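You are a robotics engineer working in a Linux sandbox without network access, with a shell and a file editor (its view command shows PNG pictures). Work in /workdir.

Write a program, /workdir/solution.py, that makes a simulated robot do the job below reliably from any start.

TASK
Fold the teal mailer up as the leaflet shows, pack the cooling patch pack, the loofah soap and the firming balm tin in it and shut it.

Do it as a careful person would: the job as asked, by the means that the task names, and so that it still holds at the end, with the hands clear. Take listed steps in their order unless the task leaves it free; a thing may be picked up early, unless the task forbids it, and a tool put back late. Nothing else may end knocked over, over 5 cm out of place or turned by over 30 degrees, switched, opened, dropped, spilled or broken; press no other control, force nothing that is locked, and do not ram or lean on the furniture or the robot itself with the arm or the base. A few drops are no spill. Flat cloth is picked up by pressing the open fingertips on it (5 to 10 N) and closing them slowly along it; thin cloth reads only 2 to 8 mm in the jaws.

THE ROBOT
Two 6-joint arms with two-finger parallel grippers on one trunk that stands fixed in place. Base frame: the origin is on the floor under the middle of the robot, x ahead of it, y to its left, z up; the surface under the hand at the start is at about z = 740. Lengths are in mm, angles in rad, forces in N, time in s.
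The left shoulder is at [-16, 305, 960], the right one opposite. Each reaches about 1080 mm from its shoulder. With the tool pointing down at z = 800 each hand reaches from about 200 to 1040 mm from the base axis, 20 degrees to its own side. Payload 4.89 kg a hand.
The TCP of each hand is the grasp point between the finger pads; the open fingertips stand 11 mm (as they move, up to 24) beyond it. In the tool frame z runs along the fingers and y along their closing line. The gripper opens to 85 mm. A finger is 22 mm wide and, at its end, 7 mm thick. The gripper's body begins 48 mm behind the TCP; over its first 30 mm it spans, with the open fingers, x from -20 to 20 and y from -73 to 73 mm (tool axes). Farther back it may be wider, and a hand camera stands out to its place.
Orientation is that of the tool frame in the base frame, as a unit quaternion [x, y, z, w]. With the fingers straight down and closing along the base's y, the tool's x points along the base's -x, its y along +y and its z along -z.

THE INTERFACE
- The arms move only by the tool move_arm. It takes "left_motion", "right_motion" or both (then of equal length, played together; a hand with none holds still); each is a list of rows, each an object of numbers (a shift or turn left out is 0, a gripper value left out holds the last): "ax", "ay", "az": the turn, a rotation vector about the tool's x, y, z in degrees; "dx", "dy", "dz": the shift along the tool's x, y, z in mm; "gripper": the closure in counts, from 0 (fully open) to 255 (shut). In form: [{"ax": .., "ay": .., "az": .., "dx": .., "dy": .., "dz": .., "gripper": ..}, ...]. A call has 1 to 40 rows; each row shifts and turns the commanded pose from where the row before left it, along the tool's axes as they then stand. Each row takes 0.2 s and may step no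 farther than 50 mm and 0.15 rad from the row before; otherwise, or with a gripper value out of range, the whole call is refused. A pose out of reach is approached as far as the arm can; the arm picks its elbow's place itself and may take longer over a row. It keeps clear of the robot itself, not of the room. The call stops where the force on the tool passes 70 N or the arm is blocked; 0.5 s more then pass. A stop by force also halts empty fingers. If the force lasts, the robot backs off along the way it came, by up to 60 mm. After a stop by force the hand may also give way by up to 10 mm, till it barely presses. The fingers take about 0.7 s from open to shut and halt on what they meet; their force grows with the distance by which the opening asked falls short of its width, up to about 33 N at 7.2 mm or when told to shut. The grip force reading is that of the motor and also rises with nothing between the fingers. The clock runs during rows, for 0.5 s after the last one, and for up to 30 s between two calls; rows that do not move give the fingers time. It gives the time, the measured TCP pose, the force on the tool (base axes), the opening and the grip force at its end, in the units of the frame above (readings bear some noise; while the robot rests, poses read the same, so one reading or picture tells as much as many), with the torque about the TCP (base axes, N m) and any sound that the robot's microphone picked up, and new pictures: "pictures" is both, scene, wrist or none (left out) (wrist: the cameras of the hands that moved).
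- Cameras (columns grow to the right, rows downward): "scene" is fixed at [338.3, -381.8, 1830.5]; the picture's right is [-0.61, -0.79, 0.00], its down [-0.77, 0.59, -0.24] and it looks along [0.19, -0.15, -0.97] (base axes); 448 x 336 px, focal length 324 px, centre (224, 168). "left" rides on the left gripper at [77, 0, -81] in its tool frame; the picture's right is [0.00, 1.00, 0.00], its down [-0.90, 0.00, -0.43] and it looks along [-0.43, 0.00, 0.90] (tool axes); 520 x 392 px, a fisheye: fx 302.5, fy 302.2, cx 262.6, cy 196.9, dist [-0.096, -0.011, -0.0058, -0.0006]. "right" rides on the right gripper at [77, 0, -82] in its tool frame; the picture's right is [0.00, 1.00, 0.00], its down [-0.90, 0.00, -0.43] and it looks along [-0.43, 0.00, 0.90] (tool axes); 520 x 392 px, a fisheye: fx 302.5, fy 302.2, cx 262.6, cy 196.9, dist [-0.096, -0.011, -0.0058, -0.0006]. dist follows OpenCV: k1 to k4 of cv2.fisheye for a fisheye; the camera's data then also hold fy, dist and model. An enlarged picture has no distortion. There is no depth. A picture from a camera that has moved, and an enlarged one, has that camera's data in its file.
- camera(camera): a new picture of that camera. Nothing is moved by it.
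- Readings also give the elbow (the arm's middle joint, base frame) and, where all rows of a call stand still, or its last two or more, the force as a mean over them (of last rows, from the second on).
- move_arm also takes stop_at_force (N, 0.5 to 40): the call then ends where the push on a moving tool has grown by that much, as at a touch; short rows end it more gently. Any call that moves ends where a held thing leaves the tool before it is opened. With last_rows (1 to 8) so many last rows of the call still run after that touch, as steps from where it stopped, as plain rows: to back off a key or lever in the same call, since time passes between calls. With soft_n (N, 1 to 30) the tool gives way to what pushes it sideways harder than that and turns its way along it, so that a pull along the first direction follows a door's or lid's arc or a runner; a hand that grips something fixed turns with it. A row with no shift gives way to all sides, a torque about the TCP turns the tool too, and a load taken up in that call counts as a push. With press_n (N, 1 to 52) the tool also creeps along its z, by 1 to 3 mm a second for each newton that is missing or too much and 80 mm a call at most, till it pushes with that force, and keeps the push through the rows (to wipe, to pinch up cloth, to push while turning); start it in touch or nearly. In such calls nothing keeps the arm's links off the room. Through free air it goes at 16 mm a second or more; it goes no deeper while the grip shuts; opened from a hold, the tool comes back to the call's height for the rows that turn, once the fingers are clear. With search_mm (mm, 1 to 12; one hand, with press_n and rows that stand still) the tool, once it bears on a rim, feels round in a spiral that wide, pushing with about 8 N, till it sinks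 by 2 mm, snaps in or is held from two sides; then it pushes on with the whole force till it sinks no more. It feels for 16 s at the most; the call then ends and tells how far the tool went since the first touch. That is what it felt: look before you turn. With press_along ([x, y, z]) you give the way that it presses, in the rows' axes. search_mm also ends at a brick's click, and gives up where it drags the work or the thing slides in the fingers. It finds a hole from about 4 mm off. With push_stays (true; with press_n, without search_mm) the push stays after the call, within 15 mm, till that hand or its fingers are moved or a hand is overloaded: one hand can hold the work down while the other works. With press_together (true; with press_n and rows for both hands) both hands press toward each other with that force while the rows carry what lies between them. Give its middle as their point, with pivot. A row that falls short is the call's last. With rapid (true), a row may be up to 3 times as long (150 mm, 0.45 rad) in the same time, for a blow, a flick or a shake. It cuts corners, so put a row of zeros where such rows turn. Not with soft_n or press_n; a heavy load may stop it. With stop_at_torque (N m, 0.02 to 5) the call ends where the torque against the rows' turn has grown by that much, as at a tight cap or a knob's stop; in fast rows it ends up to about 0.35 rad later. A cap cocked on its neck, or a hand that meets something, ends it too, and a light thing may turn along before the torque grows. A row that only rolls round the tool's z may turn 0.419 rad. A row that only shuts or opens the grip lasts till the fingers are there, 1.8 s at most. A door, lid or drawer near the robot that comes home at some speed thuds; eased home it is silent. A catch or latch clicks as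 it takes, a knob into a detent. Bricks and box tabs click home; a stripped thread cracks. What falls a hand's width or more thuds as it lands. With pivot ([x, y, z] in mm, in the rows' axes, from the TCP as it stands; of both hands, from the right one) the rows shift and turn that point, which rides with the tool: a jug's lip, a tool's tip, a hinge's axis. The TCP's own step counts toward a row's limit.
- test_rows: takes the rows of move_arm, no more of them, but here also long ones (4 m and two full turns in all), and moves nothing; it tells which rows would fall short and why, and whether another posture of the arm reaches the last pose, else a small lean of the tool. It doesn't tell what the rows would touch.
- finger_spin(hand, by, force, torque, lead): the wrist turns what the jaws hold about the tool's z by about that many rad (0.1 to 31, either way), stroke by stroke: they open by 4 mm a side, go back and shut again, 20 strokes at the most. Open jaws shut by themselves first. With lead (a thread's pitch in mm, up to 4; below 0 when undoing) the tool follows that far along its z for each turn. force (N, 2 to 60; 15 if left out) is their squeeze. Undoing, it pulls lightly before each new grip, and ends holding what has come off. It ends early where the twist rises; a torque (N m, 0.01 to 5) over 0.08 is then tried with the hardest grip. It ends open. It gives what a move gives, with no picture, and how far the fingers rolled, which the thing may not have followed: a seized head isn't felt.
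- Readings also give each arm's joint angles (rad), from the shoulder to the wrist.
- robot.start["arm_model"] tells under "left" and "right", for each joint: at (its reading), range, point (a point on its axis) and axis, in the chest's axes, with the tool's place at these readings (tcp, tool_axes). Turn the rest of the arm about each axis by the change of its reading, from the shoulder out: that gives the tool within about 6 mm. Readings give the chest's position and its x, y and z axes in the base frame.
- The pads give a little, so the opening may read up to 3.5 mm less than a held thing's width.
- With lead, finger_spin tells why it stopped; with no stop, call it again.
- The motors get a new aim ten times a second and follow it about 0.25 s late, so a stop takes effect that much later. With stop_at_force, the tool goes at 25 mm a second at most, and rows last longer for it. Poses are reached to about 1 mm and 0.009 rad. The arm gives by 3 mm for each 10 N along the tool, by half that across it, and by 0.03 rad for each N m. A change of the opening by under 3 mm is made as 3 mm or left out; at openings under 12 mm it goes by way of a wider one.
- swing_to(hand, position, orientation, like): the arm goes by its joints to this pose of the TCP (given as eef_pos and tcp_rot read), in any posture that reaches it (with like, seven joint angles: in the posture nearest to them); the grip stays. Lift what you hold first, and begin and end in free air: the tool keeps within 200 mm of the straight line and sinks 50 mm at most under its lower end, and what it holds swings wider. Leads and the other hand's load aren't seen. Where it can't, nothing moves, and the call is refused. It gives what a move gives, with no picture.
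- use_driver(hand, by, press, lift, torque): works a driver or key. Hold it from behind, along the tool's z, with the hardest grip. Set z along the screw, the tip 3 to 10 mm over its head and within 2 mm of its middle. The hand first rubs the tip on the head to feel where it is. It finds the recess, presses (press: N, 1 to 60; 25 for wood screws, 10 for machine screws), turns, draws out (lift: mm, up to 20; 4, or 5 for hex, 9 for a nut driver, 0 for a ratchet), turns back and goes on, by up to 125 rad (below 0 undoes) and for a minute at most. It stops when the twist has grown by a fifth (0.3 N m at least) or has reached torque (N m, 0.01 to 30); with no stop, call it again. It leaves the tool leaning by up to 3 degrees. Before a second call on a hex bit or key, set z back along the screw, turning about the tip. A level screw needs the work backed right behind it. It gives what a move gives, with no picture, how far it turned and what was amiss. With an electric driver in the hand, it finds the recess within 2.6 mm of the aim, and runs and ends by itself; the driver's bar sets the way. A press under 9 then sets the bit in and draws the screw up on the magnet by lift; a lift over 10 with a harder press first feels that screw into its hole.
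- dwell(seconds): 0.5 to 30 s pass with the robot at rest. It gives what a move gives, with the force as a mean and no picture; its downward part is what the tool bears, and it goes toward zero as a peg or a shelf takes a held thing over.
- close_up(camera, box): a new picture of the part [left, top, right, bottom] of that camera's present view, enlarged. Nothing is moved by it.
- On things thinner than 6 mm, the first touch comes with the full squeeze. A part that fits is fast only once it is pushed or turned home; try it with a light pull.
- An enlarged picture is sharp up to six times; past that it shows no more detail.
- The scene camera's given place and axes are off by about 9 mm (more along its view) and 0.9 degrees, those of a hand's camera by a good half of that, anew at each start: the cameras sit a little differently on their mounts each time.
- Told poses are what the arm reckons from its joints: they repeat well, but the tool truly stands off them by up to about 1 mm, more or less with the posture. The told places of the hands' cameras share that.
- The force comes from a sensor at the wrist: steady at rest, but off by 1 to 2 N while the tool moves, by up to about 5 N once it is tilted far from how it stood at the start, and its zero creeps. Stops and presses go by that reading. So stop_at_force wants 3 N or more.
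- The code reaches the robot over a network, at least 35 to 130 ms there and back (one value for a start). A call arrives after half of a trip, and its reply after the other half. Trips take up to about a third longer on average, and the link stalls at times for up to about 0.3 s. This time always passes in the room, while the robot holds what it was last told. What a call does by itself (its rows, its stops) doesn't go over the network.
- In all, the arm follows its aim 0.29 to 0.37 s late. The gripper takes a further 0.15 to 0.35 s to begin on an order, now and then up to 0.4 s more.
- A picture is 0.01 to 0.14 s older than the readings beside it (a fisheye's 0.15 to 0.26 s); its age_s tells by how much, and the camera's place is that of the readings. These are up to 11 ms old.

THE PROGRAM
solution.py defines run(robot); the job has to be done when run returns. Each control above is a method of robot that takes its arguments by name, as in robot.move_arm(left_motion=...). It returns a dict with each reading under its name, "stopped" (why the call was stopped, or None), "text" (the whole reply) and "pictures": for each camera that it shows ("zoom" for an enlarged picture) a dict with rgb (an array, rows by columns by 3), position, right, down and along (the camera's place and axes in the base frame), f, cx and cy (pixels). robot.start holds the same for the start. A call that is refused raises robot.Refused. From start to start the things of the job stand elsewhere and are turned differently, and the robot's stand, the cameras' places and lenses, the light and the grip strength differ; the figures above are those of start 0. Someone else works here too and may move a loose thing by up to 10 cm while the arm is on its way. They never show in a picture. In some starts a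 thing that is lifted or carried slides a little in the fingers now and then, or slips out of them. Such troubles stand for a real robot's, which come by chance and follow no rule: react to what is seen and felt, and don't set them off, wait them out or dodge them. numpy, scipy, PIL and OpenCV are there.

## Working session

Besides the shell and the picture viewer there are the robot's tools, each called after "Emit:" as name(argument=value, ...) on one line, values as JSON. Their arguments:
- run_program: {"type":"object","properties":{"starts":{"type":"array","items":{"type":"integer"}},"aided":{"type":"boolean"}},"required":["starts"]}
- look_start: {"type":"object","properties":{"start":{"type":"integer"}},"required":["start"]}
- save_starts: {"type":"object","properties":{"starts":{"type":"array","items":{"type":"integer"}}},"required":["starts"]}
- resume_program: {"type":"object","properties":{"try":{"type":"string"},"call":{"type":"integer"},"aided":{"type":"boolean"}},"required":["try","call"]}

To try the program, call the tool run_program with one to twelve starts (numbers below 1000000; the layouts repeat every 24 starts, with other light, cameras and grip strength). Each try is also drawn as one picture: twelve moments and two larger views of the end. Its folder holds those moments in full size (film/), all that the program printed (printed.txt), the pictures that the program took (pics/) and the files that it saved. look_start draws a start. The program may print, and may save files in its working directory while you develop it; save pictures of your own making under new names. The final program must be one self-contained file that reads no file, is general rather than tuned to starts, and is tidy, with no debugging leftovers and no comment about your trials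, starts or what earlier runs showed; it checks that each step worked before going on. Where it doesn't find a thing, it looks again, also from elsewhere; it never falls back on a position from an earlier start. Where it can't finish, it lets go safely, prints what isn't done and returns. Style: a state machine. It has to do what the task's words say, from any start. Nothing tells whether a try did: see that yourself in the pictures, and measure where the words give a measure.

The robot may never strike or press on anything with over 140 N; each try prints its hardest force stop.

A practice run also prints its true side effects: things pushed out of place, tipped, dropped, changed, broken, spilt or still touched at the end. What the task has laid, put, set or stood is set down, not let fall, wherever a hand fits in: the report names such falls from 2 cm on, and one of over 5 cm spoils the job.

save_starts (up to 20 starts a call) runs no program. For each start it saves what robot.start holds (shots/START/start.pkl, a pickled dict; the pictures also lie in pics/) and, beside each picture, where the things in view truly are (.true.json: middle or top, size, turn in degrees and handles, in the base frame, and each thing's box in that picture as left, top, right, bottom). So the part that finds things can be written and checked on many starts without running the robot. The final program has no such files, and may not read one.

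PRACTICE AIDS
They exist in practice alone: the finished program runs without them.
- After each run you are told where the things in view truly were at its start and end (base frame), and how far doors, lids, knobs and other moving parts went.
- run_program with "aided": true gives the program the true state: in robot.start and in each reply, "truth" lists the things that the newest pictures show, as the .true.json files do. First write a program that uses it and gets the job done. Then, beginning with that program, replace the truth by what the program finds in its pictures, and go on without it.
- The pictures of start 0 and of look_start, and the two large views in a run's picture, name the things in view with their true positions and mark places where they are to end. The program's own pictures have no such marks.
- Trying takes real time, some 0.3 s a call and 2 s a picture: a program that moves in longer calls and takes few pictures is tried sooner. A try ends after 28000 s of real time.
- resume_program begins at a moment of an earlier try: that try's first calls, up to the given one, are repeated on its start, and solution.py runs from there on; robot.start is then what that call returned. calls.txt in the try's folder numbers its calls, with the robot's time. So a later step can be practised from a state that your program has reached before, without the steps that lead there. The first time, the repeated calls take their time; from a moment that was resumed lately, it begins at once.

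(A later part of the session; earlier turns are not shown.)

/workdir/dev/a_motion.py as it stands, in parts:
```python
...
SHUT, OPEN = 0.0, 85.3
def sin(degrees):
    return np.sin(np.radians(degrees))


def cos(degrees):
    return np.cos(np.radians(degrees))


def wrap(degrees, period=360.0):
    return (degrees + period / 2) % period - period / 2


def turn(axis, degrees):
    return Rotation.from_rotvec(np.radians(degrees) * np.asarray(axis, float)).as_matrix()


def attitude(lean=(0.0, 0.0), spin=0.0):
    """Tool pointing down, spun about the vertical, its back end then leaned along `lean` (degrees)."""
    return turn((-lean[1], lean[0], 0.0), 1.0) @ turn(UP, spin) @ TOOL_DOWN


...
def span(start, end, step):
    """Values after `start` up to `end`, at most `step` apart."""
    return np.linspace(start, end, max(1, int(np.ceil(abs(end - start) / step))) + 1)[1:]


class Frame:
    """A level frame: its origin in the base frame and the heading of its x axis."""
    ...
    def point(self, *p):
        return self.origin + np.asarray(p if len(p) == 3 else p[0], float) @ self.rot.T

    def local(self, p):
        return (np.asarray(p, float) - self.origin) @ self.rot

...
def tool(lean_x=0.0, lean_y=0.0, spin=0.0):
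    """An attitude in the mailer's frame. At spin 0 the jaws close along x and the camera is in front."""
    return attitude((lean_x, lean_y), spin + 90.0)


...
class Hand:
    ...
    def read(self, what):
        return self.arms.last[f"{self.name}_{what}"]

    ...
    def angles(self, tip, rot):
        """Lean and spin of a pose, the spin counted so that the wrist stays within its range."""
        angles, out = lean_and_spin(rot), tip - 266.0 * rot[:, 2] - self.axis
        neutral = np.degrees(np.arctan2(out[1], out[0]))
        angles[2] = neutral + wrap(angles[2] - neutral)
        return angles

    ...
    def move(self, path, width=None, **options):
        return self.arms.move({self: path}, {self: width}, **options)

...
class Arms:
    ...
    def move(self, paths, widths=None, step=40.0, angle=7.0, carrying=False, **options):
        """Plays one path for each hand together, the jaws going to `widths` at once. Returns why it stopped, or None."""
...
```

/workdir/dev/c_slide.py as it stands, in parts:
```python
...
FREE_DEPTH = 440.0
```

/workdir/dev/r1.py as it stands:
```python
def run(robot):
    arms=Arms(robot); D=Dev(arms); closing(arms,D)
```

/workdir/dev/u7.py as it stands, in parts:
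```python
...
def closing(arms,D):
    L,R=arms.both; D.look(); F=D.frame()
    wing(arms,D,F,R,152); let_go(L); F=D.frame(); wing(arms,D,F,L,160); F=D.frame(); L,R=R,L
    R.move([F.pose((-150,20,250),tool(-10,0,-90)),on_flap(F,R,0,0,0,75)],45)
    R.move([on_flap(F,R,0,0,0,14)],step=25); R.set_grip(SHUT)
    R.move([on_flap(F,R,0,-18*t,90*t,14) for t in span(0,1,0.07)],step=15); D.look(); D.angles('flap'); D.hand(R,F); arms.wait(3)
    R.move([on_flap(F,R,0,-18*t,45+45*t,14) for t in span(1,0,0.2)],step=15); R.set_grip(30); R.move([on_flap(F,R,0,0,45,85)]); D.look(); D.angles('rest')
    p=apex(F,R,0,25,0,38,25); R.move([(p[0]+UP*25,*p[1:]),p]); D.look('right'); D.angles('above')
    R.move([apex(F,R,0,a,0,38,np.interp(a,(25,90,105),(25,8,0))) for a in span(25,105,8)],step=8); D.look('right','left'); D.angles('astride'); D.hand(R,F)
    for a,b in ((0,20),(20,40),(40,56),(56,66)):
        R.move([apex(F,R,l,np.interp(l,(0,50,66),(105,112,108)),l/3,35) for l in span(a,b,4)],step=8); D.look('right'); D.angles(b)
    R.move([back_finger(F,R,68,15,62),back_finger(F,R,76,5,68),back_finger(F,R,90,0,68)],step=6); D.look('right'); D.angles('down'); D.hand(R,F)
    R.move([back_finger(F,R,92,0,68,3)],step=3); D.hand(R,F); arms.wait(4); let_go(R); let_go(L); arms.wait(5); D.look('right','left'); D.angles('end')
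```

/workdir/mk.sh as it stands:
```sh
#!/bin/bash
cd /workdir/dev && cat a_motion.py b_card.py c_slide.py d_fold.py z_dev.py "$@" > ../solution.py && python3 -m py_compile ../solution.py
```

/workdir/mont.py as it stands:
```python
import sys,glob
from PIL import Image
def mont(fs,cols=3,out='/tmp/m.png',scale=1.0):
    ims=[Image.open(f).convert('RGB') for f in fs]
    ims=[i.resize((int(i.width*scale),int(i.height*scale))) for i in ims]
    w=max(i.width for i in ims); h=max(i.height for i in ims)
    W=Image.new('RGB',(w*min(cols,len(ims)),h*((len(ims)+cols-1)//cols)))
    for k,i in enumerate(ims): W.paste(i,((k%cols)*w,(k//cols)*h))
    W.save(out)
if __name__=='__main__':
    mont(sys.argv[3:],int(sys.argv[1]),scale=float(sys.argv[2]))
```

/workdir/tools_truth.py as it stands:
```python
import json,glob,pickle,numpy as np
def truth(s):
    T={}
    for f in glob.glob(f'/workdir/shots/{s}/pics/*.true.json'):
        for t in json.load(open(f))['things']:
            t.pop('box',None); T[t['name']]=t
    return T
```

View /tmp/m.png

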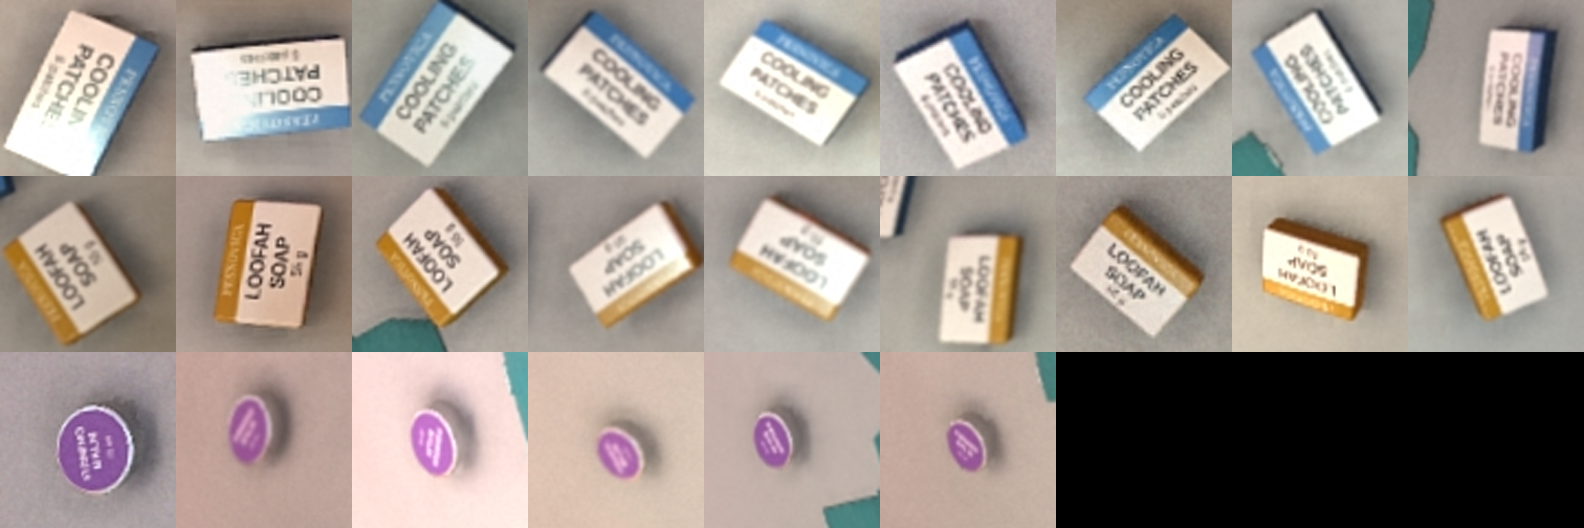

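```bash
cd /workdir && python3 mont.py 4 0.75 runs/003_start3/pics/00[1-8]_zoom.png
```

```text
(no output)
```

View /tmp/m.png

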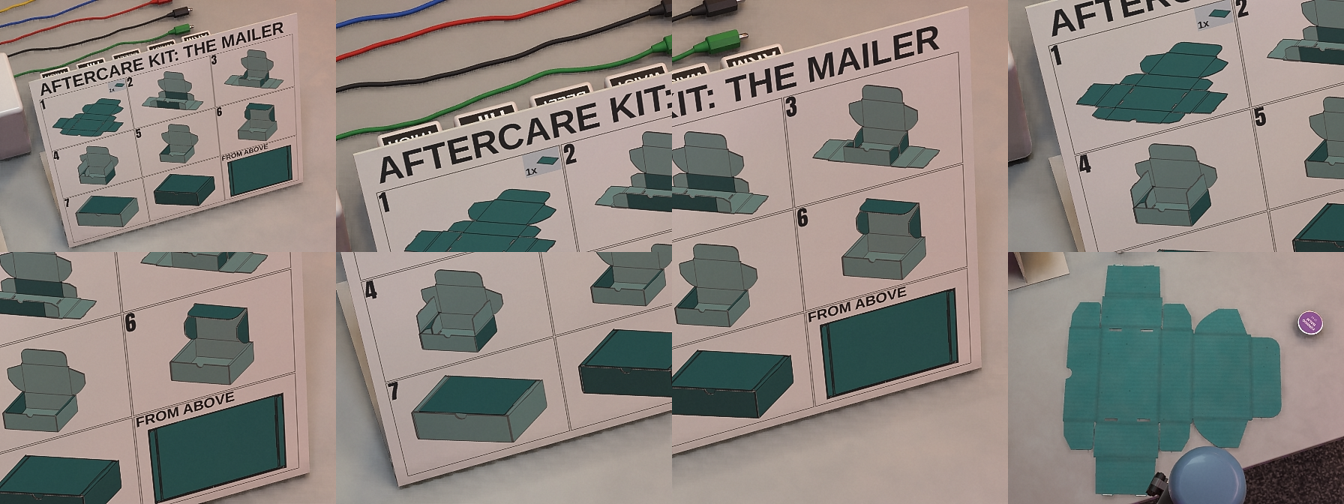

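```bash
cd /workdir && mkdir -p src && cp dev/a_motion.py src/a_motion.py && cat > src/b_card.py <<'E'


# ---------------------------------------------------------------- the mailer
# Its frame: origin on the table under the middle of the base, y toward the lid, x to the right.
TABLE_Z = 740.0
CARD = 3.0                     # thickness
HINGE_Z = CARD / 2
HALF_DEPTH, WALL = 56.5, 61.0  # from the middle to the front and back creases; height of the walls
SIDE_X, TOP = 93.2, 6.7
EAR_X, WING_X = 90.0, 82.0
LID = 110.0
SIDES = {"left": -1, "right": 1}


def mirrored(half):
    return half + [(-x, y) for x, y in half[::-1] if x]


def cut_panels():
    """name: (the panel it hangs on, a point of its crease, the way it extends from there, its flat outline)."""
    panels = {
        "base": (None, (0, 0), (0, 1), mirrored([(SIDE_X, -56.5), (SIDE_X, 56.5)])),
        "front wall": ("base", (0, -56.5), (0, -1),
                       mirrored([(0, -107.5), (7, -110.4), (10, -117.5), (91, -117.5), (91, -56.5)])),
        "back wall": ("base", (0, 56.5), (0, 1), mirrored([(91, 56.5), (91, 117.5)])),
        "lid": ("back wall", (0, 117.5), (0, 1), mirrored([(83, 117.5), (83, 227.5)])),
        "flap": ("lid", (0, 227.5), (0, 1),
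                 mirrored([(77.5, 227.5), (77.5, 262), (75.5, 272), (71, 278), (64, 282.3), (55, 283.5)]))}
    ear = [(90, 59.8), (138, 59.8), (142.3, 63.5), (142.3, 100), (118, 114), (90, 116)]
    for side, s in SIDES.items():
        own = {
            "front ear": ("front wall", EAR_X, [(x, -y) for x, y in ear]),
            "back ear": ("back wall", EAR_X, ear),
            "wing": ("lid", WING_X, [(82, 120), (96, 124.5), (107.7, 133.5), (122.7, 150), (134.2, 166.8),
                                     (134.2, 203.5), (82, 221)]),
            "outer wall": ("base", SIDE_X, [(SIDE_X, -58.3), (154.3, -58.3), (154.3, 58.3), (SIDE_X, 58.3)]),
            "wall top": (f"{side} outer wall", 154.3, [(154.3, -56), (161, -56), (161, 56), (154.3, 56)]),
            "inner wall": (f"{side} wall top", 161, [(161, -55.5), (220, -51.7), (220, 51.7), (161, 55.5)])}
        for name, (parent, crease, outline) in own.items():
            panels[f"{side} {name}"] = (parent, (s * crease, 0), (s, 0), [(s * x, y) for x, y in outline])
    return panels


PANELS = cut_panels()
CREASES = list(PANELS)[1:]
OUTLINES = {name: np.array(panel[3], float) for name, panel in PANELS.items()}


def folded(angles):
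    """Each panel's turn and shift in the mailer's frame, for these crease angles (0 if left out)."""
    poses = {"base": (np.eye(3), np.zeros(3))}
    for name in CREASES:
        parent, crease, way, _ = PANELS[name]
        (rot, shift), crease = poses[parent], np.array([*crease, HINGE_Z])
        fold = turn((way[1], -way[0], 0), angles.get(name, 0.0))
        poses[name] = rot @ fold, shift + rot @ (crease - fold @ crease)
    return poses


def rim(outline, spacing=7.0):
    """Points along an outline, and the outward normal at each."""
    points, normals = [], []
    outward = np.sign(cv2.contourArea(outline.astype(np.float32), oriented=True))
    for a, b in zip(outline, np.roll(outline, -1, axis=0)):
        length = np.linalg.norm(b - a)
        count = max(1, round(length / spacing))
        points += [a + (b - a) * (k + 0.5) / count for k in range(count)]
        normals += [outward * np.array([b[1] - a[1], a[0] - b[0]]) / length] * count
    return np.array(points), np.array(normals)


def subdivided(outline, spacing=20.0):
    return np.array([a + (b - a) * t for a, b in zip(outline, np.roll(outline, -1, axis=0))
                     for t in span(0, 1, spacing / np.linalg.norm(b - a))])


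def at_height(points, z):
    return np.column_stack([points, np.broadcast_to(z, len(points))])


def flat_blank(cell, size):
    """A picture of the flat blank, its origin in the middle."""
    picture = np.zeros((size, size), np.uint8)
    for outline in OUTLINES.values():
        cv2.fillPoly(picture, [np.round(16 * (outline / cell + size // 2)).astype(np.int32)], 1, shift=4)
    return picture


RIMS = {name: rim(outline) for name, outline in OUTLINES.items()}
FACES = {name: subdivided(outline) for name, outline in OUTLINES.items()}
E
cat > src/c_vision.py <<'E'


# ---------------------------------------------------------------- seeing
MAP_CORNER, MAP_CELL, MAP_SHAPE = np.array([100.0, -1250.0]), 4.0, (530, 310)
MOUNT_DOUBT = np.array([4.0, 4.0, 4.0, 0.5, 0.5, 0.5])   # mm and degrees, in a camera's own axes


class View:
    """One picture, its colours sorted, and its camera. `mount` corrects the camera's told place."""

    def __init__(self, name, picture, mount):
        self.name, self.picture, self.mount = name, picture, mount
        self.position = np.array(picture["position"], float)
        self.axes = np.array([picture["right"], picture["down"], picture["along"]], float)
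        self.rgb = picture["rgb"].astype(np.float32)
        red, green, blue = cv2.split(cv2.GaussianBlur(self.rgb, (0, 0), 0.8))
        self.greenness = cv2.GaussianBlur(self.rgb[..., 1] - self.rgb[..., 0], (0, 0), 0.6)
        self.teal = (green > 1.35 * red + 5) & (blue > 0.8 * green) & (blue < 1.15 * green + 3)
        least, most = np.minimum(np.minimum(red, green), blue), np.maximum(np.maximum(red, green), blue)
        self.bright = np.percentile(least, 92)
        self.pale = (least > 0.45 * self.bright) & (most < 1.35 * least) & (green > 0.9 * blue)
        self.colours = {
            "blue": (blue > 1.35 * red + 12) & (blue > 1.17 * green + 4) & (green > red + 4),
            "yellow": (red > 1.7 * blue + 18) & (green > 1.25 * blue + 8) & (red > 1.1 * green),
            "purple": (red > 1.25 * green + 12) & (blue > 1.35 * green + 20)}

    def pixels(self, points, mount=None):
        mount, lens = self.mount if mount is None else mount, self.picture
        x, y, z = np.moveaxis(((points - self.position) @ self.axes.T - mount[:3]) @ turn(mount[3:], 1.0), -1, 0)
        if lens.get("model") == "fisheye":
            off_axis = np.hypot(x, y) + 1e-9
            angle = np.arctan2(off_axis, z)
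            bent = np.polyval([*lens["dist"][::-1], 1.0], np.minimum(angle, 1.2) ** 2)
            scale = angle * bent / off_axis
        else:
            scale = 1 / np.maximum(z, 1.0)
        return np.stack([lens["f"] * scale * x + lens["cx"], lens.get("fy", lens["f"]) * scale * y + lens["cy"]], -1)

    @staticmethod
    def sample(image, pixels):
        """The image's values at an array of pixels with two leading axes; 0 outside."""
        return cv2.remap(image.astype(np.float32), pixels.astype(np.float32), None, cv2.INTER_LINEAR)

    def fill(self, faces):
        """The pixels that these flat faces cover."""
        covered = np.zeros(self.teal.shape, np.uint8)
        for face in faces:
            cv2.fillPoly(covered, [np.round(16 * self.pixels(face).clip(-2000, 2000)).astype(np.int32)], 1, shift=4)
        return covered > 0

    def from_above(self, image, height=0.0):
        """The image laid out on the map of the table's plane."""
        rows, columns = np.indices(MAP_SHAPE)
        x, y = np.moveaxis(MAP_CORNER + MAP_CELL * np.stack([columns, rows], -1), -1, 0)
        return self.sample(image, self.pixels(np.stack([x, y, np.full(x.shape, TABLE_Z + height)], -1)))

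    def step_down(self, image, pixels, normals, reach, beyond=None):
        """Along each normal: how far from the pixel the image falls most steeply (nan if nowhere), and by how much."""
        offsets = np.arange(-reach - 3, reach + 3.1, 0.5)
        lines = pixels[:, None] + offsets[:, None] * normals[:, None]
        values = self.sample(image, lines)
        fall = values[:, 3:-9] - values[:, 9:-3]
        fall *= self.sample(np.ones(image.shape), lines[:, 12:]) > 0.99
        if beyond is not None:
            fall *= beyond(lines)
        best, rows = (fall * (1 - 0.4 * np.abs(offsets[6:-6]) / reach)).argmax(1), np.arange(len(pixels))
        around = values[rows[:, None], best[:, None] + np.arange(13)]
        slopes = (around[:, :-1] - around[:, 1:]).clip(0) ** 2
        place = offsets[best] + 0.25 + 0.5 * (slopes @ np.arange(12)) / (slopes.sum(1) + 1e-9)
        return np.where(fall[rows, best] > 0, place, np.nan), fall[rows, best]


def unit(vectors):
    return vectors / (np.linalg.norm(vectors, axis=-1, keepdims=True) + 1e-9)


def improve(misses, values, prior, doubts, scale):
    """Robust Gauss-Newton steps for the values that have a doubt. Returns the values and their remaining doubts."""
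    free, left = np.flatnonzero(doubts), np.zeros(len(values))
    values, miss = values.copy(), misses(values)
    slopes = np.array([(misses(values + 0.05 * np.eye(len(values))[k]) - miss) / 0.05 for k in free])
    step = np.zeros(len(free))
    for _ in range(6):
        weights = 1 / (1 + ((miss + step @ slopes) / scale) ** 2) ** 2
        spread = np.linalg.inv((slopes * weights) @ slopes.T + np.diag(doubts[free] ** -2.0))
        step = spread @ ((prior - values)[free] / doubts[free] ** 2 - slopes @ (weights * miss))
    values[free] += step
    left[free] = np.sqrt(np.diag(spread))
    return values, left


class Mailer(Frame):
    """The mailer's place and the angles of its creases."""

    def __init__(self, origin, yaw, angles=None):
        super().__init__((origin[0], origin[1], TABLE_Z), wrap(yaw))
        self.angles = dict(angles or {})

    def bent(self, angles):
        return Mailer(self.origin, self.yaw, {**self.angles, **angles})

    def panels(self):
        return {name: (self.rot @ rot, self.point(shift)) for name, (rot, shift) in folded(self.angles).items()}

    def covers(self, view):
        return view.fill(at_height(FACES[name], z) @ rot.T + shift
                         for name, (rot, shift) in self.panels().items() for z in (0, CARD))

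    def misfit(self, views):
        """The share of its picture that is table where it should be card, or the other way round."""
        wrong = right = 0
        for view in views:
            covered = self.covers(view)
            near = cv2.dilate(covered.astype(np.uint8), np.ones((81, 81), np.uint8)) > 0
            wrong += (covered & view.pale).sum() + (near & ~covered & view.teal).sum()
            right += (covered & view.teal).sum()
        return (wrong + 1) / (wrong + right + 1)

    def skyline(self, view, reach):
        """Points of its edges that stand against the table: panels, flat places, normals and the pixels seen."""
        panels, names, points, pixels, normals = self.panels(), [], [], [], []
        for name, (rot, shift) in panels.items():
            own, outward = RIMS[name]
            own = at_height(own, CARD if (view.position - shift) @ rot[:, 2] > HINGE_Z else 0.0)
            here = view.pixels(own @ rot.T + shift)
            along = unit(view.pixels((own + at_height(outward[:, ::-1] * (1, -1), 0)) @ rot.T + shift) - here)
            across = along[:, ::-1] * (1, -1)
            out = view.pixels((own + at_height(outward, 0)) @ rot.T + shift) - here
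            names += [name] * len(own)
            points.append(own)
            pixels.append(here)
            normals.append(across * np.sign((across * out).sum(1, keepdims=True)))
        names, points, pixels, normals = np.array(names), np.vstack(points), np.vstack(pixels), np.vstack(normals)
        probes = pixels[:, None] + np.array([4.5, 8.0])[:, None] * normals[:, None]
        free = view.sample(self.covers(view), probes).max(1) < 0.2

        def teal_to_table(lines):
            teal, pale = view.sample(view.teal, lines), view.sample(view.pale, lines + 1.5 * normals[:, None])
            return (teal[:, :-12] > 0.5) & (pale[:, 12:] > 0.5)

        offsets, _ = view.step_down(view.greenness, pixels, normals, reach, teal_to_table)
        found = free & np.isfinite(offsets)
        return names[found], points[found], normals[found], (pixels + offsets[:, None] * normals)[found]

    def fitted(self, views, doubts, reaches=(24, 12, 6, 3), mounts=False):
        """The mailer moved and bent, within the doubts of its creases, till its edges lie on those in the views.

        With `mounts` the cameras' mounts are fitted too. Its `doubts` then tell how well each value is known."""
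        names, cameras = list(doubts), sorted({view.name for view in views})
        first = {camera: 3 + len(names) + 6 * k for k, camera in enumerate(cameras)}
        prior = np.concatenate([[*self.origin[:2], self.yaw], [self.angles.get(name, 0.0) for name in names],
                                np.zeros(6 * len(cameras))])
        spread = np.concatenate([[30.0, 30.0, 15.0], list(doubts.values()), np.tile(MOUNT_DOUBT * mounts, len(cameras))])
        values = prior.copy()
        for view in views:
            values[first[view.name]:][:6] = view.mount

        def mailer(v):
            return Mailer(v[:2], v[2], {**self.angles, **dict(zip(names, v[3:]))})

        def misses(v):
            panels, out = mailer(v).panels(), []
            for view, (owners, points, normals, seen) in zip(views, edges):
                places = np.zeros_like(points)
                for name in set(owners):
                    places[owners == name] = points[owners == name] @ panels[name][0].T + panels[name][1]
                out.append(((view.pixels(places, v[first[view.name]:][:6]) - seen) * normals).sum(1))
            return np.concatenate(out)

        for reach in reaches:
            edges = [mailer(values).skyline(view, reach) for view in views]
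            values, left = improve(misses, values, prior, spread, max(reach / 2, 1.5))
            for view in views:
                view.mount = values[first[view.name]:][:6]
        result = mailer(values)
        result.doubts = dict(zip(["x", "y", "yaw"] + names, left))
        result.agreeing = int((np.abs(misses(values)) < 1.2).sum())
        return result


def find_blank(views):
    """The flat blank, roughly, wherever it lies on the map; None if it isn't seen."""
    teal = sum(view.from_above(view.teal, CARD) for view in views)
    pale = sum(view.from_above(view.pale, CARD) for view in views)
    evidence, size = np.clip(2 * teal - pale, -1, 1), 161
    blank = flat_blank(MAP_CELL, size).astype(np.float32)
    ring = cv2.dilate(blank, np.ones((11, 11))) - blank
    padded, best = cv2.copyMakeBorder(evidence, *[size // 2] * 4, cv2.BORDER_CONSTANT), (-np.inf,)
    for yaw in range(-180, 180, 4):
        pattern = cv2.warpAffine(blank - 0.5 * ring, cv2.getRotationMatrix2D((size // 2,) * 2, -yaw, 1), (size, size))
        _, score, _, cell = cv2.minMaxLoc(cv2.matchTemplate(padded, pattern, cv2.TM_CCORR))
        best = max(best, (score, cell, yaw))
    return Mailer(MAP_CORNER + MAP_CELL * np.array(best[1]), best[2]) if best[0] > 0.55 * blank.sum() else None


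def find_table(views, on_it):
    """The table's frame, roughly: origin at its near left corner, x along the near edge. `on_it` is a point on it."""
    seen = sum(view.from_above(np.ones(view.teal.shape)) for view in views)
    top = sum(view.from_above(view.pale | view.teal) for view in views)
    level = np.where(seen > 0.5, 2 * (top > 0.4 * seen) - 1, 0).astype(np.float32)
    along, depths, best = np.arange(-900, 500, MAP_CELL), np.arange(-520, 440, MAP_CELL), (-np.inf,)
    for yaw in range(-130, 0):
        frame = Frame(on_it, yaw)
        grid = frame.origin[:2] + along[:, None] * frame.rot[:2, 0] + depths[:, None, None] * frame.rot[:2, 1]
        strip = View.sample(level, (grid - MAP_CORNER) / MAP_CELL)
        rise = rises(strip[:, np.abs(along) < 500].sum(1)) * (depths < 0)
        best = max(best, (rise.max(), yaw, rise.argmax(), strip), key=lambda found: found[0])
    strength, yaw, row, strip = best
    rise = rises(strip[row + 4:row + 100].sum(0)) * (along < -100)
    corner = along[rise.argmax()] if rise.max() > 250 else along[0]
    return Frame(Frame(on_it, yaw).point(corner, depths[row], 0), yaw) if strength > 600 else None


def rises(values, width=5):
    return np.convolve(values, [1] * width + [0] + [-1] * width, "same")


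def fit_table(table, views, near, reaches=(16, 8, 4)):
    """The table's frame set to its near edge as seen within 300 mm of a point; None if the edge isn't seen there."""
    middle = table.local(near)[0]
    points = np.array([(x, 0, 0) for x in np.arange(max(middle - 300, 20), middle + 300, 6.0)])

    def frame(v):
        return Frame(Frame(table.point(middle, v[0], 0), table.yaw + v[1]).point(-middle, 0, 0), table.yaw + v[1])

    def misses(v):
        return np.concatenate([((view.pixels(frame(v).point(points[found])) - seen[found]) * normals[found]).sum(1)
                               for view, (found, normals, seen) in zip(views, edges)])

    values = np.zeros(2)
    for reach in reaches:
        edges = []
        for view in views:
            pixels = view.pixels(frame(values).point(points))
            normals = unit(view.pixels(frame(values).point(points + (1, 0, 0))) - pixels)[:, ::-1] * (1, -1)
            normals *= np.sign(((view.pixels(frame(values).point(points - (0, 1, 0))) - pixels) * normals).sum(1))[:, None]
            offsets, fall = view.step_down(view.rgb[..., 1], pixels, normals, reach, lambda lines: (
                (view.sample(view.pale, lines[:, :-12]) > 0.5) & (view.sample(view.teal, lines[:, 12:]) < 0.5)))
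            edges.append((fall > 0.2 * view.bright, normals, pixels + offsets[:, None] * normals))
        values, _ = improve(misses, values, np.zeros(2), np.array([30.0, 3.0]), reach / 3)
    return frame(values) if (np.abs(misses(values)) < 1.5).sum() >= 20 else None
E
cat > vt.py <<'E'
import sys,pickle,time,numpy as np,cv2
sys.path.insert(0,'/workdir')
from tools_truth import truth
import glob
exec(''.join(open(f).read() for f in sorted(glob.glob('/workdir/src/[a-c]_*.py'))))
np.set_printoptions(precision=1,suppress=True,linewidth=200)
def draw(view,m,k=2):
    im=cv2.resize(view.picture['rgb'],None,fx=k,fy=k,interpolation=cv2.INTER_CUBIC)
    for n,(r,s) in m.panels().items():
        cv2.polylines(im,[np.round(16*((view.pixels(at_height(FACES[n],HINGE_Z)@r.T+s)+0.5)*k-0.5)).clip(-3e4,3e4).astype(np.int32)],True,(255,255,0),1,cv2.LINE_AA,4)
    for p in m.skyline(view,3)[3]: cv2.circle(im,tuple(np.round((p+0.5)*k-0.5).astype(int)),2,(255,0,0),-1)
    return im
E
cat > /tmp/t1.py <<'E'
exec(open('/workdir/vt.py').read())
out={}
for s in range(24):
    d=pickle.load(open(f'shots/{s}/start.pkl','rb')); T=truth(s)['teal mailer']; t=time.time()
    V=[View(k,p,np.zeros(6)) for k,p in d['pictures'].items()]
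    m=find_blank(V)
    if m is None: print(s,'none'); continue
    tb=find_table(V,m.point(0,60,0))
    W=[v for v in V if v.name!='scene']
    f=m.fitted(W,{},mounts=True)
    t2=fit_table(tb,W,f.origin) if tb else None
    print(s,'coarse',m.origin[:2]-T['centre'][:2],'%.0f'%wrap(m.yaw-T['yaw']),'fine',f.origin[:2]-T['centre'][:2],'%.1f'%wrap(f.yaw-T['yaw']),f.agreeing,'%.3f'%f.misfit(W),'table',tb and (tb.origin[:2],tb.yaw),t2 and (t2.origin[:2],round(t2.yaw,1)),'%.1fs'%(time.time()-t))
    out[s]=((t2 or tb).origin,(t2 or tb).yaw)
pickle.dump(out,open('tables.pkl','wb'))
E
python3 /tmp/t1.py
```

```text
0 coarse [0. 3.] -1 fine [ 3.4 -3.8] -0.4 361 0.039 table (array([323.1,  96.4]), -90.0) (array([322.6,  96.4]), -89.9) 0.8s
1 coarse [-6. -6.] -1 fine [-5.9 -4.7] -0.2 373 0.054 table (array([245.4, 267. ]), -45.0) (array([246.7, 268.3]), -45.1) 0.8s
2 coarse [5. 3.] -1 fine [-5.1 -0.2] -0.3 371 0.042 table (array([418.2,  52.5]), -90.0) (array([414.7,  52.5]), -89.9) 0.7s
3 coarse [-2.  6.] 2 fine [-0.8  1.3] 0.6 400 0.055 table (array([215.2, 164.6]), -45.0) (array([216.9, 166.3]), -45.0) 0.7s
4 coarse [ 0. -5.] 0 fine [-1.2 -8. ] 0.4 364 0.047 table (array([370.2,  -3.5]), -90.0) (array([368.6,  -3.5]), -90.0) 0.7s
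5 coarse [-12.   4.] -1 fine [ 0.8 -1.6] -0.3 375 0.051 table (array([189.9, 255.5]), -45.0) (array([195.3, 260.9]), -45.3) 0.7s
6 coarse [-1.  8.] -2 fine [-1.7  3. ] -0.5 357 0.045 table (array([325.6,  99.3]), -91.0) (array([320.8,  99.3]), -90.2) 0.7s
7 coarse [ 2. -6.] 0 fine [-0.8 -3.6] 0.1 417 0.053 table (array([196.4, 267.8]), -46.0) (array([190.7, 262.3]), -45.3) 0.7s
8 coarse [-3. 13.] -2 fine [ 8.7 -4.2] -0.7 405 0.050 table (array([181.7, 218.4]), -45.0) (array([177.7, 214.4]), -45.3) 0.7s
9 coarse [-6.  3.] -1 fine [-4.5 -4. ] -0.3 411 0.046 table (array([198.5, 403.3]), -46.0) (array([190.8, 395.7]), -45.1) 0.7s
10 coarse [-8. 11.] 2 fine [-6.6  0.9] -0.4 376 0.050 table (array([170.4, 363.7]), -46.0) (array([164.7, 358.1]), -45.3) 0.7s
11 coarse [-9.  7.] -2 fine [-7.3 -0.7] 0.2 316 0.045 table (array([322.1, 110.9]), -91.0) (array([317.1, 110.9]), -90.7) 0.7s
12 coarse [3. 0.] 1 fine [ 0.  -1.5] 0.3 390 0.068 table (array([231.3, 225.3]), -45.0) (array([229., 223.]), -45.1) 0.7s
13 coarse [ 0. -7.] 2 fine [-1.2 -0.3] 0.1 280 0.047 table (array([319.7,  92.3]), -90.0) (array([320.7,  92.3]), -90.2) 0.7s
14 coarse [ 0. -5.] 2 fine [1.3 3.9] 0.8 390 0.052 table (array([260.4, 395.9]), -45.0) (array([263.6, 399.2]), -44.4) 0.7s
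15 coarse [-1. -3.] 0 fine [ 2.5 -2.1] 0.0 267 0.032 table (array([422.5, 158.1]), -91.0) (array([418.4, 158. ]), -89.7) 0.7s
16 coarse [6. 3.] 1 fine [ 3.2 -1.1] -0.3 324 0.046 table (array([322.2,  95.5]), -90.0) (array([322.1,  95.5]), -89.9) 0.7s
17 coarse [0. 0.] -1 fine [2.9 1.1] 0.7 355 0.052 table (array([289.5, 283.5]), -44.0) (array([299.8, 294.1]), -44.6) 0.7s
18 coarse [11.  4.] -2 fine [ 6.3 -1. ] -0.3 309 0.028 table (array([339.1, 116.1]), -91.0) (array([326.4, 116.2]), -90.0) 0.7s
19 coarse [0. 9.] -2 fine [0.8 0.7] -0.7 370 0.055 table (array([319.6, 108.5]), -90.0) (array([323.4, 108.5]), -90.1) 0.7s
20 coarse [-8.  3.] 0 fine [0.7 1.3] -0.4 358 0.049 table (array([223.6, 441.2]), -45.0) (array([224.9, 442.5]), -45.0) 0.7s
21 coarse [-6. -6.] -1 fine [-1.4 -1.4] 0.5 386 0.074 table (array([181. , 183.5]), -45.0) (array([187.5, 190. ]), -44.9) 0.7s
22 coarse [6. 7.] 0 fine [2.9 2.8] -0.6 281 0.069 table (array([196.7, 194.8]), -45.0) (array([198.3, 196.3]), -45.5) 0.7s
23 coarse [-8. -1.] 1 fine [-3.2  0.8] -0.8 330 0.045 table (array([325.4, 110.8]), -91.0) (array([320.9, 110.8]), -90.3) 0.7s
```

```bash
cd /workdir
cat > dev/v1.py <<'E'
def run(robot):
    arms=Arms(robot); L,R=arms.both
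    R.move([(np.array([520,-450,950.]),attitude())],SHUT); L.move([(np.array([450,-20,900.]),attitude())],SHUT)
    why={}
    for spin in (0,-180):
      for y in (60,0,-60,-120,-180):
        line=f'spin {spin} y {y}: '
        for lx in (0,-20):
          for lean in (10,20,30):
            r=tool(lx,-lean,spin); F=Frame([0,0,0],-90); best=None
            for x in (310,290,270,250,230):
                mid=[(np.array([450,y,850.]),F.rot@tool(0,0,spin/2)),(np.array([450,y,850.]),F.rot@r)]
                c=L.tip,L.rot; rows=L.rows([(t,q,0) for t,q in mid+[(np.array([x,y,800.]),F.rot@r),(np.array([x,y,722.]),F.rot@r)]]); L.tip,L.rot=c
                t=robot.test_rows(left_motion=rows)['text']
                if 'every row is in reach' in t: best=x
                else: why[re.sub(r'[-\d.]+','#',t)[:300]]=t; break
            line+=f' lx{lx} l{lean}:{best}'
        print(line)
    for v in list(why.values())[:5]: print(v[:400])
E
./mk.sh v1.py
```

```text
(no output)
```

Emit:
run_program(starts=[0])

```text
start 0: the program ran to its end; ended at 18 s after 218 calls; force stops 0; side effects: none; picture: runs/045_start0/film.png
truly, at the start (base frame, mm): teal mailer middle [440.0, -509.0, 741.0], turned -79.0 degrees; cooling patch pack middle [679.0, -121.0, 749.0], turned 96.0 degrees; teal mailer inside top [444.0, -508.0, 743.0], turned -79.0 degrees; loofah soap middle [416.0, -99.0, 750.0], turned 50.0 degrees; firming balm tin middle [506.0, -909.0, 749.0], turned 130.0 degrees; teal mailer front wall middle [355.0, -525.0, 741.0], turned to 0.0 degrees (shut 90.0, open 0.0); teal mailer back wall middle [526.0, -493.0, 741.0], turned to -0.0 degrees (shut 90.0, open 0.0); teal mailer right outer wall middle [463.0, -631.0, 741.0], turned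 to -0.0 degrees (shut 90.0, open 0.0); teal mailer right front ear middle [377.0, -637.0, 741.0], turned to -0.0 degrees (shut 90.0, open 0.0); teal mailer left outer wall middle [418.0, -387.0, 741.0], turned to -0.0 degrees (shut 90.0, open 0.0); teal mailer left front ear middle [335.0, -412.0, 741.0], turned to -0.0 degrees (shut 90.0, open 0.0); teal mailer right back ear middle [546.0, -606.0, 741.0], turned to 0.0 degrees (shut 90.0, open 0.0); teal mailer right wall top middle [469.0, -664.0, 741.0], turned to 0.0 degrees (shut 90.0, open 0.0); teal mailer left back ear middle [504.0, -380.0, 741.0], turned to 0.0 degrees (shut 90.0, open 0.0); teal mailer left wall top middle [412.0, -354.0, 741.0], turned to 0.0 degrees (shut 90.0, open 0.0); teal mailer right inner wall middle [476.0, -697.0, 741.0], turned to 0.0 degrees (shut 90.0, open 0.0)
truly, at the end (base frame, mm): teal mailer middle [440.0, -509.0, 741.0], turned -79.0 degrees; cooling patch pack middle [679.0, -121.0, 749.0], turned 96.0 degrees; teal mailer inside top [444.0, -508.0, 743.0], turned -79.0 degrees; loofah soap middle [416.0, -99.0, 750.0], turned 50.0 degrees; firming balm tin middle [506.0, -909.0, 749.0], turned 130.0 degrees; teal mailer back wall middle [526.0, -493.0, 741.0], turned to -0.0 degrees (shut 90.0, open 0.0); teal mailer left back ear middle [504.0, -380.0, 741.0], turned to 0.0 degrees (shut 90.0, open 0.0); teal mailer lid middle [610.0, -477.0, 741.0], turned to -0.0 degrees (shut 90.0, open 0.0); teal mailer left lid wing middle [591.0, -374.0, 741.0], turned to 0.0 degrees (shut 90.0, open 0.0); teal mailer left outer wall middle [418.0, -387.0, 741.0], turned to -0.0 degrees (shut 90.0, open 0.0); teal mailer left wall top middle [412.0, -354.0, 741.0], turned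 to 0.0 degrees (shut 90.0, open 0.0); teal mailer right back ear middle [546.0, -606.0, 741.0], turned to 0.0 degrees (shut 90.0, open 0.0); teal mailer right lid wing middle [630.0, -580.0, 741.0], turned to 0.0 degrees (shut 90.0, open 0.0); teal mailer tuck flap middle [690.0, -462.0, 741.0], turned to -0.0 degrees (shut 90.0, open 0.0); teal mailer left inner wall middle [405.0, -321.0, 741.0], turned to 0.0 degrees (shut 90.0, open 0.0); teal mailer front wall middle [355.0, -525.0, 741.0], turned to 0.0 degrees (shut 90.0, open 0.0)
truly, parts that move: teal mailer front wall turns from 90 (shut) to 0 (open) degrees: 0 at the start, 0 to 0 on the way, 0 at the end; teal mailer back wall turns from 90 (shut) to 0 (open) degrees: -0 at the start, -0 to -0 on the way, -0 at the end; teal mailer right outer wall turns from 90 (shut) to 0 (open) degrees: -0 at the start, -0 to -0 on the way, -0 at the end; teal mailer right front ear turns from 90 (shut) to 0 (open) degrees: -0 at the start, -0 to -0 on the way, -0 at the end; teal mailer left outer wall turns from 90 (shut) to 0 (open) degrees: -0 at the start, -0 to -0 on the way, -0 at the end; teal mailer left front ear turns from 90 (shut) to 0 (open) degrees: -0 at the start, -0 to -0 on the way, -0 at the end; teal mailer right back ear turns from 90 (shut) to 0 (open) degrees: 0 at the start, 0 to 0 on the way, 0 at the end; teal mailer right wall top turns from 90 (shut) to 0 (open) degrees: 0 at the start, 0 to 0 on the way, 0 at the end
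spin 0 y 60:  lx0 l10:230 lx0 l20:290 lx0 l30:None lx-20 l10:230 lx-20 l20:310 lx-20 l30:None
spin 0 y 0:  lx0 l10:230 lx0 l20:290 lx0 l30:None lx-20 l10:230 lx-20 l20:310 lx-20 l30:None
spin 0 y -60:  lx0 l10:230 lx0 l20:290 lx0 l30:None lx-20 l10:230 lx-20 l20:310 lx-20 l30:None
spin 0 y -120:  lx0 l10:230 lx0 l20:290 lx0 l30:None lx-20 l10:230 lx-20 l20:310 lx-20 l30:None
spin 0 y -180:  lx0 l10:230 lx0 l20:290 lx0 l30:None lx-20 l10:230 lx-20 l20:310 lx-20 l30:None
spin -180 y 60:  lx0 l10:230 lx0 l20:230 lx0 l30:270 lx-20 l10:230 lx-20 l20:250 lx-20 l30:290
spin -180 y 0:  lx0 l10:230 lx0 l20:230 lx0 l30:270 lx-20 l10:230 lx-20 l20:250 lx-20 l30:290
spin -180 y -60:  lx0 l10:230 lx0 l20:230 lx0 l30:270 lx-20 l10:230 lx-20 l20:250 lx-20 l30:290
spin -180 y -120:  lx0 l10:230 lx0 l20:230 lx0 l30:270 lx-20 l10:230 lx-20 l20:250 lx-20 l30:290
spin -180 y -180:  lx0 l10:230 lx0 l20:270 lx0 l30:None lx-20 l10:230 lx-20 l20:250 lx-20 l30:290
left hand would fall short: row 4 (row 4: the arm would meet the robot's body; short by 7.0 mm and 0.0 rad; no clear posture reaches the last pose from here; it does with the tool turned by [-0.14, 0.157, -0.157] rad about the base axes)
left hand would fall short: row 4 (row 4: the arm would meet the other arm; short by 73.0 mm and 0.0 rad; no clear posture reaches the last pose from here; it does with the tool turned by [-0.244, 0.0, -0.087] rad about the base axes)
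left hand would fall short: row 4 (row 4: the arm would meet the other arm; short by 54.0 mm and 0.0 rad; another posture of the arm reaches the last pose)
```

```bash
cd /workdir
cat >> src/c_vision.py <<'E'


class Good:
    """One of the things to be packed. Cartons have coloured sides and a band of that colour along one edge."""

    def __init__(self, name, colour, length, width, height, is_round=False):
        self.name, self.colour, self.is_round = name, colour, is_round
        self.length, self.width, self.height = length, width, height
        self.place = None          # a Frame under its middle, x along its length

    def coloured(self, place):
        a, b, h = self.length / 2, self.width / 2, self.height
        if self.is_round:
            return [place.point([((a - 2) * cos(t), (a - 2) * sin(t), h) for t in range(0, 360, 15)])]
        corners = [(a, b), (-a, b), (-a, -b), (a, -b)]
        return [place.point([(a, b, h), (-a, b, h), (-a, b / 2, h), (a, b / 2, h)])] + [
            place.point([(*p, 0), (*q, 0), (*q, h), (*p, h)]) for p, q in zip(corners, corners[1:] + corners[:1])]

    def picture(self, view, place):
        """The pixels that show its colour."""
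        faces = self.coloured(place)
        return view.fill(face for face in faces
                         if np.cross(face[1] - face[0], face[2] - face[1]) @ (view.position - face[0]) > 0)

    def spotted(self, view, table):
        """Middles of the patches of its colour and size on the free part of the table, the likeliest first."""
        mask = cv2.dilate((view.from_above(view.colours[self.colour], self.height) > 0.4).astype(np.uint8), None)
        _, _, stats, middles = cv2.connectedComponentsWithStats(mask)
        found = []
        for (_, _, wide, high, area), middle in zip(stats[1:], middles[1:]):
            point = np.append(MAP_CORNER + MAP_CELL * middle, TABLE_Z)
            x, depth, _ = table.local(point)
            if area > 35 and max(wide, high) * MAP_CELL < 135 and 0 < x < TABLE_WIDTH and 0 < depth < FREE_DEPTH + 30:
                found.append((area, point))
        return [point for _, point in sorted(found, key=lambda patch: -patch[0])]

    def fitted(self, view, near, floor=TABLE_Z):
        """Its place, from a close view of the patch of its colour near a point; None if that doesn't look like it."""
        around = view.fill([np.array([(near[0] + 70 * cos(t), near[1] + 70 * sin(t), floor + self.height / 2)
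                                      for t in range(0, 360, 30)])])
        mask = cv2.morphologyEx((view.colours[self.colour] & around).astype(np.uint8), cv2.MORPH_CLOSE, np.ones((5, 5))) > 0
        if mask.sum() < 60:
            return None
        grey = view.rgb[..., 1]
        lettered = cv2.morphologyEx(grey, cv2.MORPH_BLACKHAT, np.ones((7, 7))) > 0.12 * cv2.dilate(grey, np.ones((7, 7)))

        def frame(v):
            return Frame((v[0], v[1], floor), v[2])

        def score(v):
            drawn = self.picture(view, frame(v))
            return (drawn & mask).sum() / (drawn | mask).sum()

        def lettering(v):
            text = frame(v).point([(x, y, self.height) for x, y in ((-22, -16), (22, -16), (22, 7), (-22, 7))])
            return (lettered & view.fill([text])).sum() / (view.fill([text]).sum() + 1)

        def centred(yaw):
            v = np.array([near[0], near[1], yaw])
            for _ in range(2):
                top = frame(v).point(0, 0, self.height)
                slopes = view.pixels(top + np.eye(3)[:2]) - view.pixels(top)
                drawn = np.argwhere(self.picture(view, frame(v)))
                if len(drawn):
                    v[:2] += np.linalg.solve(slopes.T, (np.argwhere(mask).mean(0) - drawn.mean(0))[::-1])
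            return v

        def climbed(v):
            best = score(v)
            for step in (4.0, 4.0, 2.0, 2.0, 1.0, 1.0, 0.5):
                for change in step * np.vstack([np.eye(3), -np.eye(3)]):
                    if (new := score(v + change)) > best:
                        best, v = new, v + change
            return best + 0.7 * lettering(v) * (not self.is_round), best, v

        starts = sorted(map(centred, [0.0] if self.is_round else np.arange(0.0, 360, 12)), key=score)[-5:]
        _, likeness, v = max(map(climbed, starts), key=lambda result: result[0])
        return frame(v) if likeness > 0.4 else None


def goods():
    return [Good("cooling patch pack", "blue", 75, 46, 18), Good("firming balm tin", "purple", 49, 49, 19, True),
            Good("loofah soap", "yellow", 66, 44, 20)]
E
sed -i 's/^MOUNT_DOUBT = /TABLE_WIDTH, FREE_DEPTH = 1200.0, 440.0                  # the strip of the table in front of the stands\nMOUNT_DOUBT = /' src/c_vision.py
cat > /tmp/t2.py <<'E'
exec(open('/workdir/vt.py').read())
tables=pickle.load(open('tables.pkl','rb'))
for s in range(24):
    d=pickle.load(open(f'shots/{s}/start.pkl','rb')); T=truth(s); tb=Frame(*tables[s]); t=time.time()
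    V=[View(k,p,np.zeros(6)) for k,p in d['pictures'].items()]
    find_blank(V).fitted(V[1:] if V[0].name=='scene' else V[:2],{},mounts=True)
    line=f'{s:2d}'
    for g in goods():
        c=np.array(T[g.name]['centre']); line+=f' | {g.colour[0]}'
        for v in V:
            sp=g.spotted(v,tb)
            if not sp: continue
            e=np.linalg.norm(sp[0][:2]-c[:2]); line+=f' {v.name[0]}{len(sp)}:{e:.0f}'
            if v.name!='scene' and np.linalg.norm(v.position-c)<430:
                f=g.fitted(v,sp[0]); line+='(None)' if f is None else f'({np.linalg.norm(f.origin[:2]-c[:2]):.0f},{0 if g.is_round else wrap(f.yaw-T[g.name]["yaw"]):.0f})'
    print(line,'%.1fs'%(time.time()-t))
E
python3 /tmp/t2.py; python3 - <<'E'
import json,glob
for f in sorted(glob.glob('/workdir/runs/041_start9/pics/*left.json'))[-8:]:
    j=json.load(open(f)); print(f[-14:],j['position'],j['along'])
E
```

```text
 0 | b s1:17 r1:25 l1:17 | p r1:4 | y s1:10 r1:24 l1:13(10,-6) 0.7s
 1 | b s1:20 r1:46 l1:29(None) | p s1:41 r1:12 | y s1:23 l1:14(10,0) 0.8s
 2 | b r1:25 l1:15 | p | y s1:31 r1:19 0.5s
 3 | b s1:24 r1:16 | p s1:22 r1:2 | y s1:8 r1:20 l1:14(32,177) 0.7s
 4 | b s2:11 r1:43 l1:14 | p | y s1:25 r1:34 l1:20 0.5s
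 5 | b s1:34 l1:17 | p r1:10 | y s1:17 r1:27 l1:16(1,1) 0.7s
 6 | b s3:584 r1:29 l1:20 | p r1:3 | y r1:30 l1:23 0.5s
 7 | b s1:394 l1:31(17,-35) | p r1:6 | y s1:17 r1:27 l1:18(37,179) 0.8s
 8 | b s1:13 r1:30 l1:21(None) | p | y s1:44 r2:35 l1:19(9,2) 0.8s
 9 | b s1:28 r1:46 l1:21(7,2) | p r1:8 | y s1:19 r1:25 0.7s
10 | b s1:9 r1:46 l1:25(9,-2) | p s1:17 r1:5 | y s1:6 r1:18 l1:19(None) 0.8s
11 | b s1:26 r1:24 l1:39 | p r1:5 | y s1:26 r1:34 l1:21(9,-2) 0.7s
12 | b l1:19(3,0) | p r1:8 | y s1:19 r1:24 l1:14 0.7s
13 | b r1:30 | p r1:3 | y r1:26 l1:8(1,2) 0.7s
14 | b l1:22(6,1) | p r1:16 | y s1:33 r1:18 l2:14(3,2) 0.8s
15 | b r1:47 l1:19(1,-2) | p | y r1:26 0.6s
16 | b s1:33 r1:26 l1:17 | p r1:3 | y r1:20 l1:15 0.5s
17 | b s1:21 r1:24 l1:15 | p | y s1:19 r1:14 l1:19(2,0) 0.7s
18 | b s2:546 r1:33 l1:26(7,5) | p r1:6(7,0) | y s1:38 r1:42 l2:35(None) 0.8s
19 | b s1:395 r1:21 l1:24(7,-4) | p r1:2 | y s1:18 r1:21 l2:14(2,2) 0.9s
20 | b s1:20 r1:35 l1:17(3,2) | p r1:4 | y s1:14 r1:20 l1:19(None) 0.9s
21 | b s1:31 r1:26 l1:17(36,-172) | p r1:2 | y s1:37 l1:16(4,1) 0.9s
22 | b s1:19 | p s1:20 r1:14 | y s2:27 l1:17(12,0) 0.7s
23 | b s1:32 r2:21 l1:24(4,6) | p s1:6 r1:4 | y s1:32 r1:24 l1:20(5,-3) 0.9s
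/253_left.json [504.4, 451.8, 750.9] [0.3333, -0.9287, -0.1629]
/257_left.json [491.1, 183.3, 880.2] [0.7277, 0.2563, -0.6362]
/259_left.json [499.5, 182.7, 836.4] [0.7261, 0.255, -0.6386]
/261_left.json [496.5, 188.7, 836.3] [0.7273, 0.2523, -0.6383]
/263_left.json [496.9, 189.4, 836.2] [0.7273, 0.2499, -0.6392]
/272_left.json [496.8, 189.0, 836.8] [0.7293, 0.2439, -0.6393]
/276_left.json [452.4, 174.9, 934.3] [0.7244, 0.2613, -0.638]
```

```bash
cd /workdir && sed -i 's/wing(arms,D,F,R,152)/wing(arms,D,F,R,163)/; s/wing(arms,D,F,L,160)/wing(arms,D,F,L,165)/' dev/u7.py && ./mk.sh u7.py r1.py
```

```text
(no output)
```

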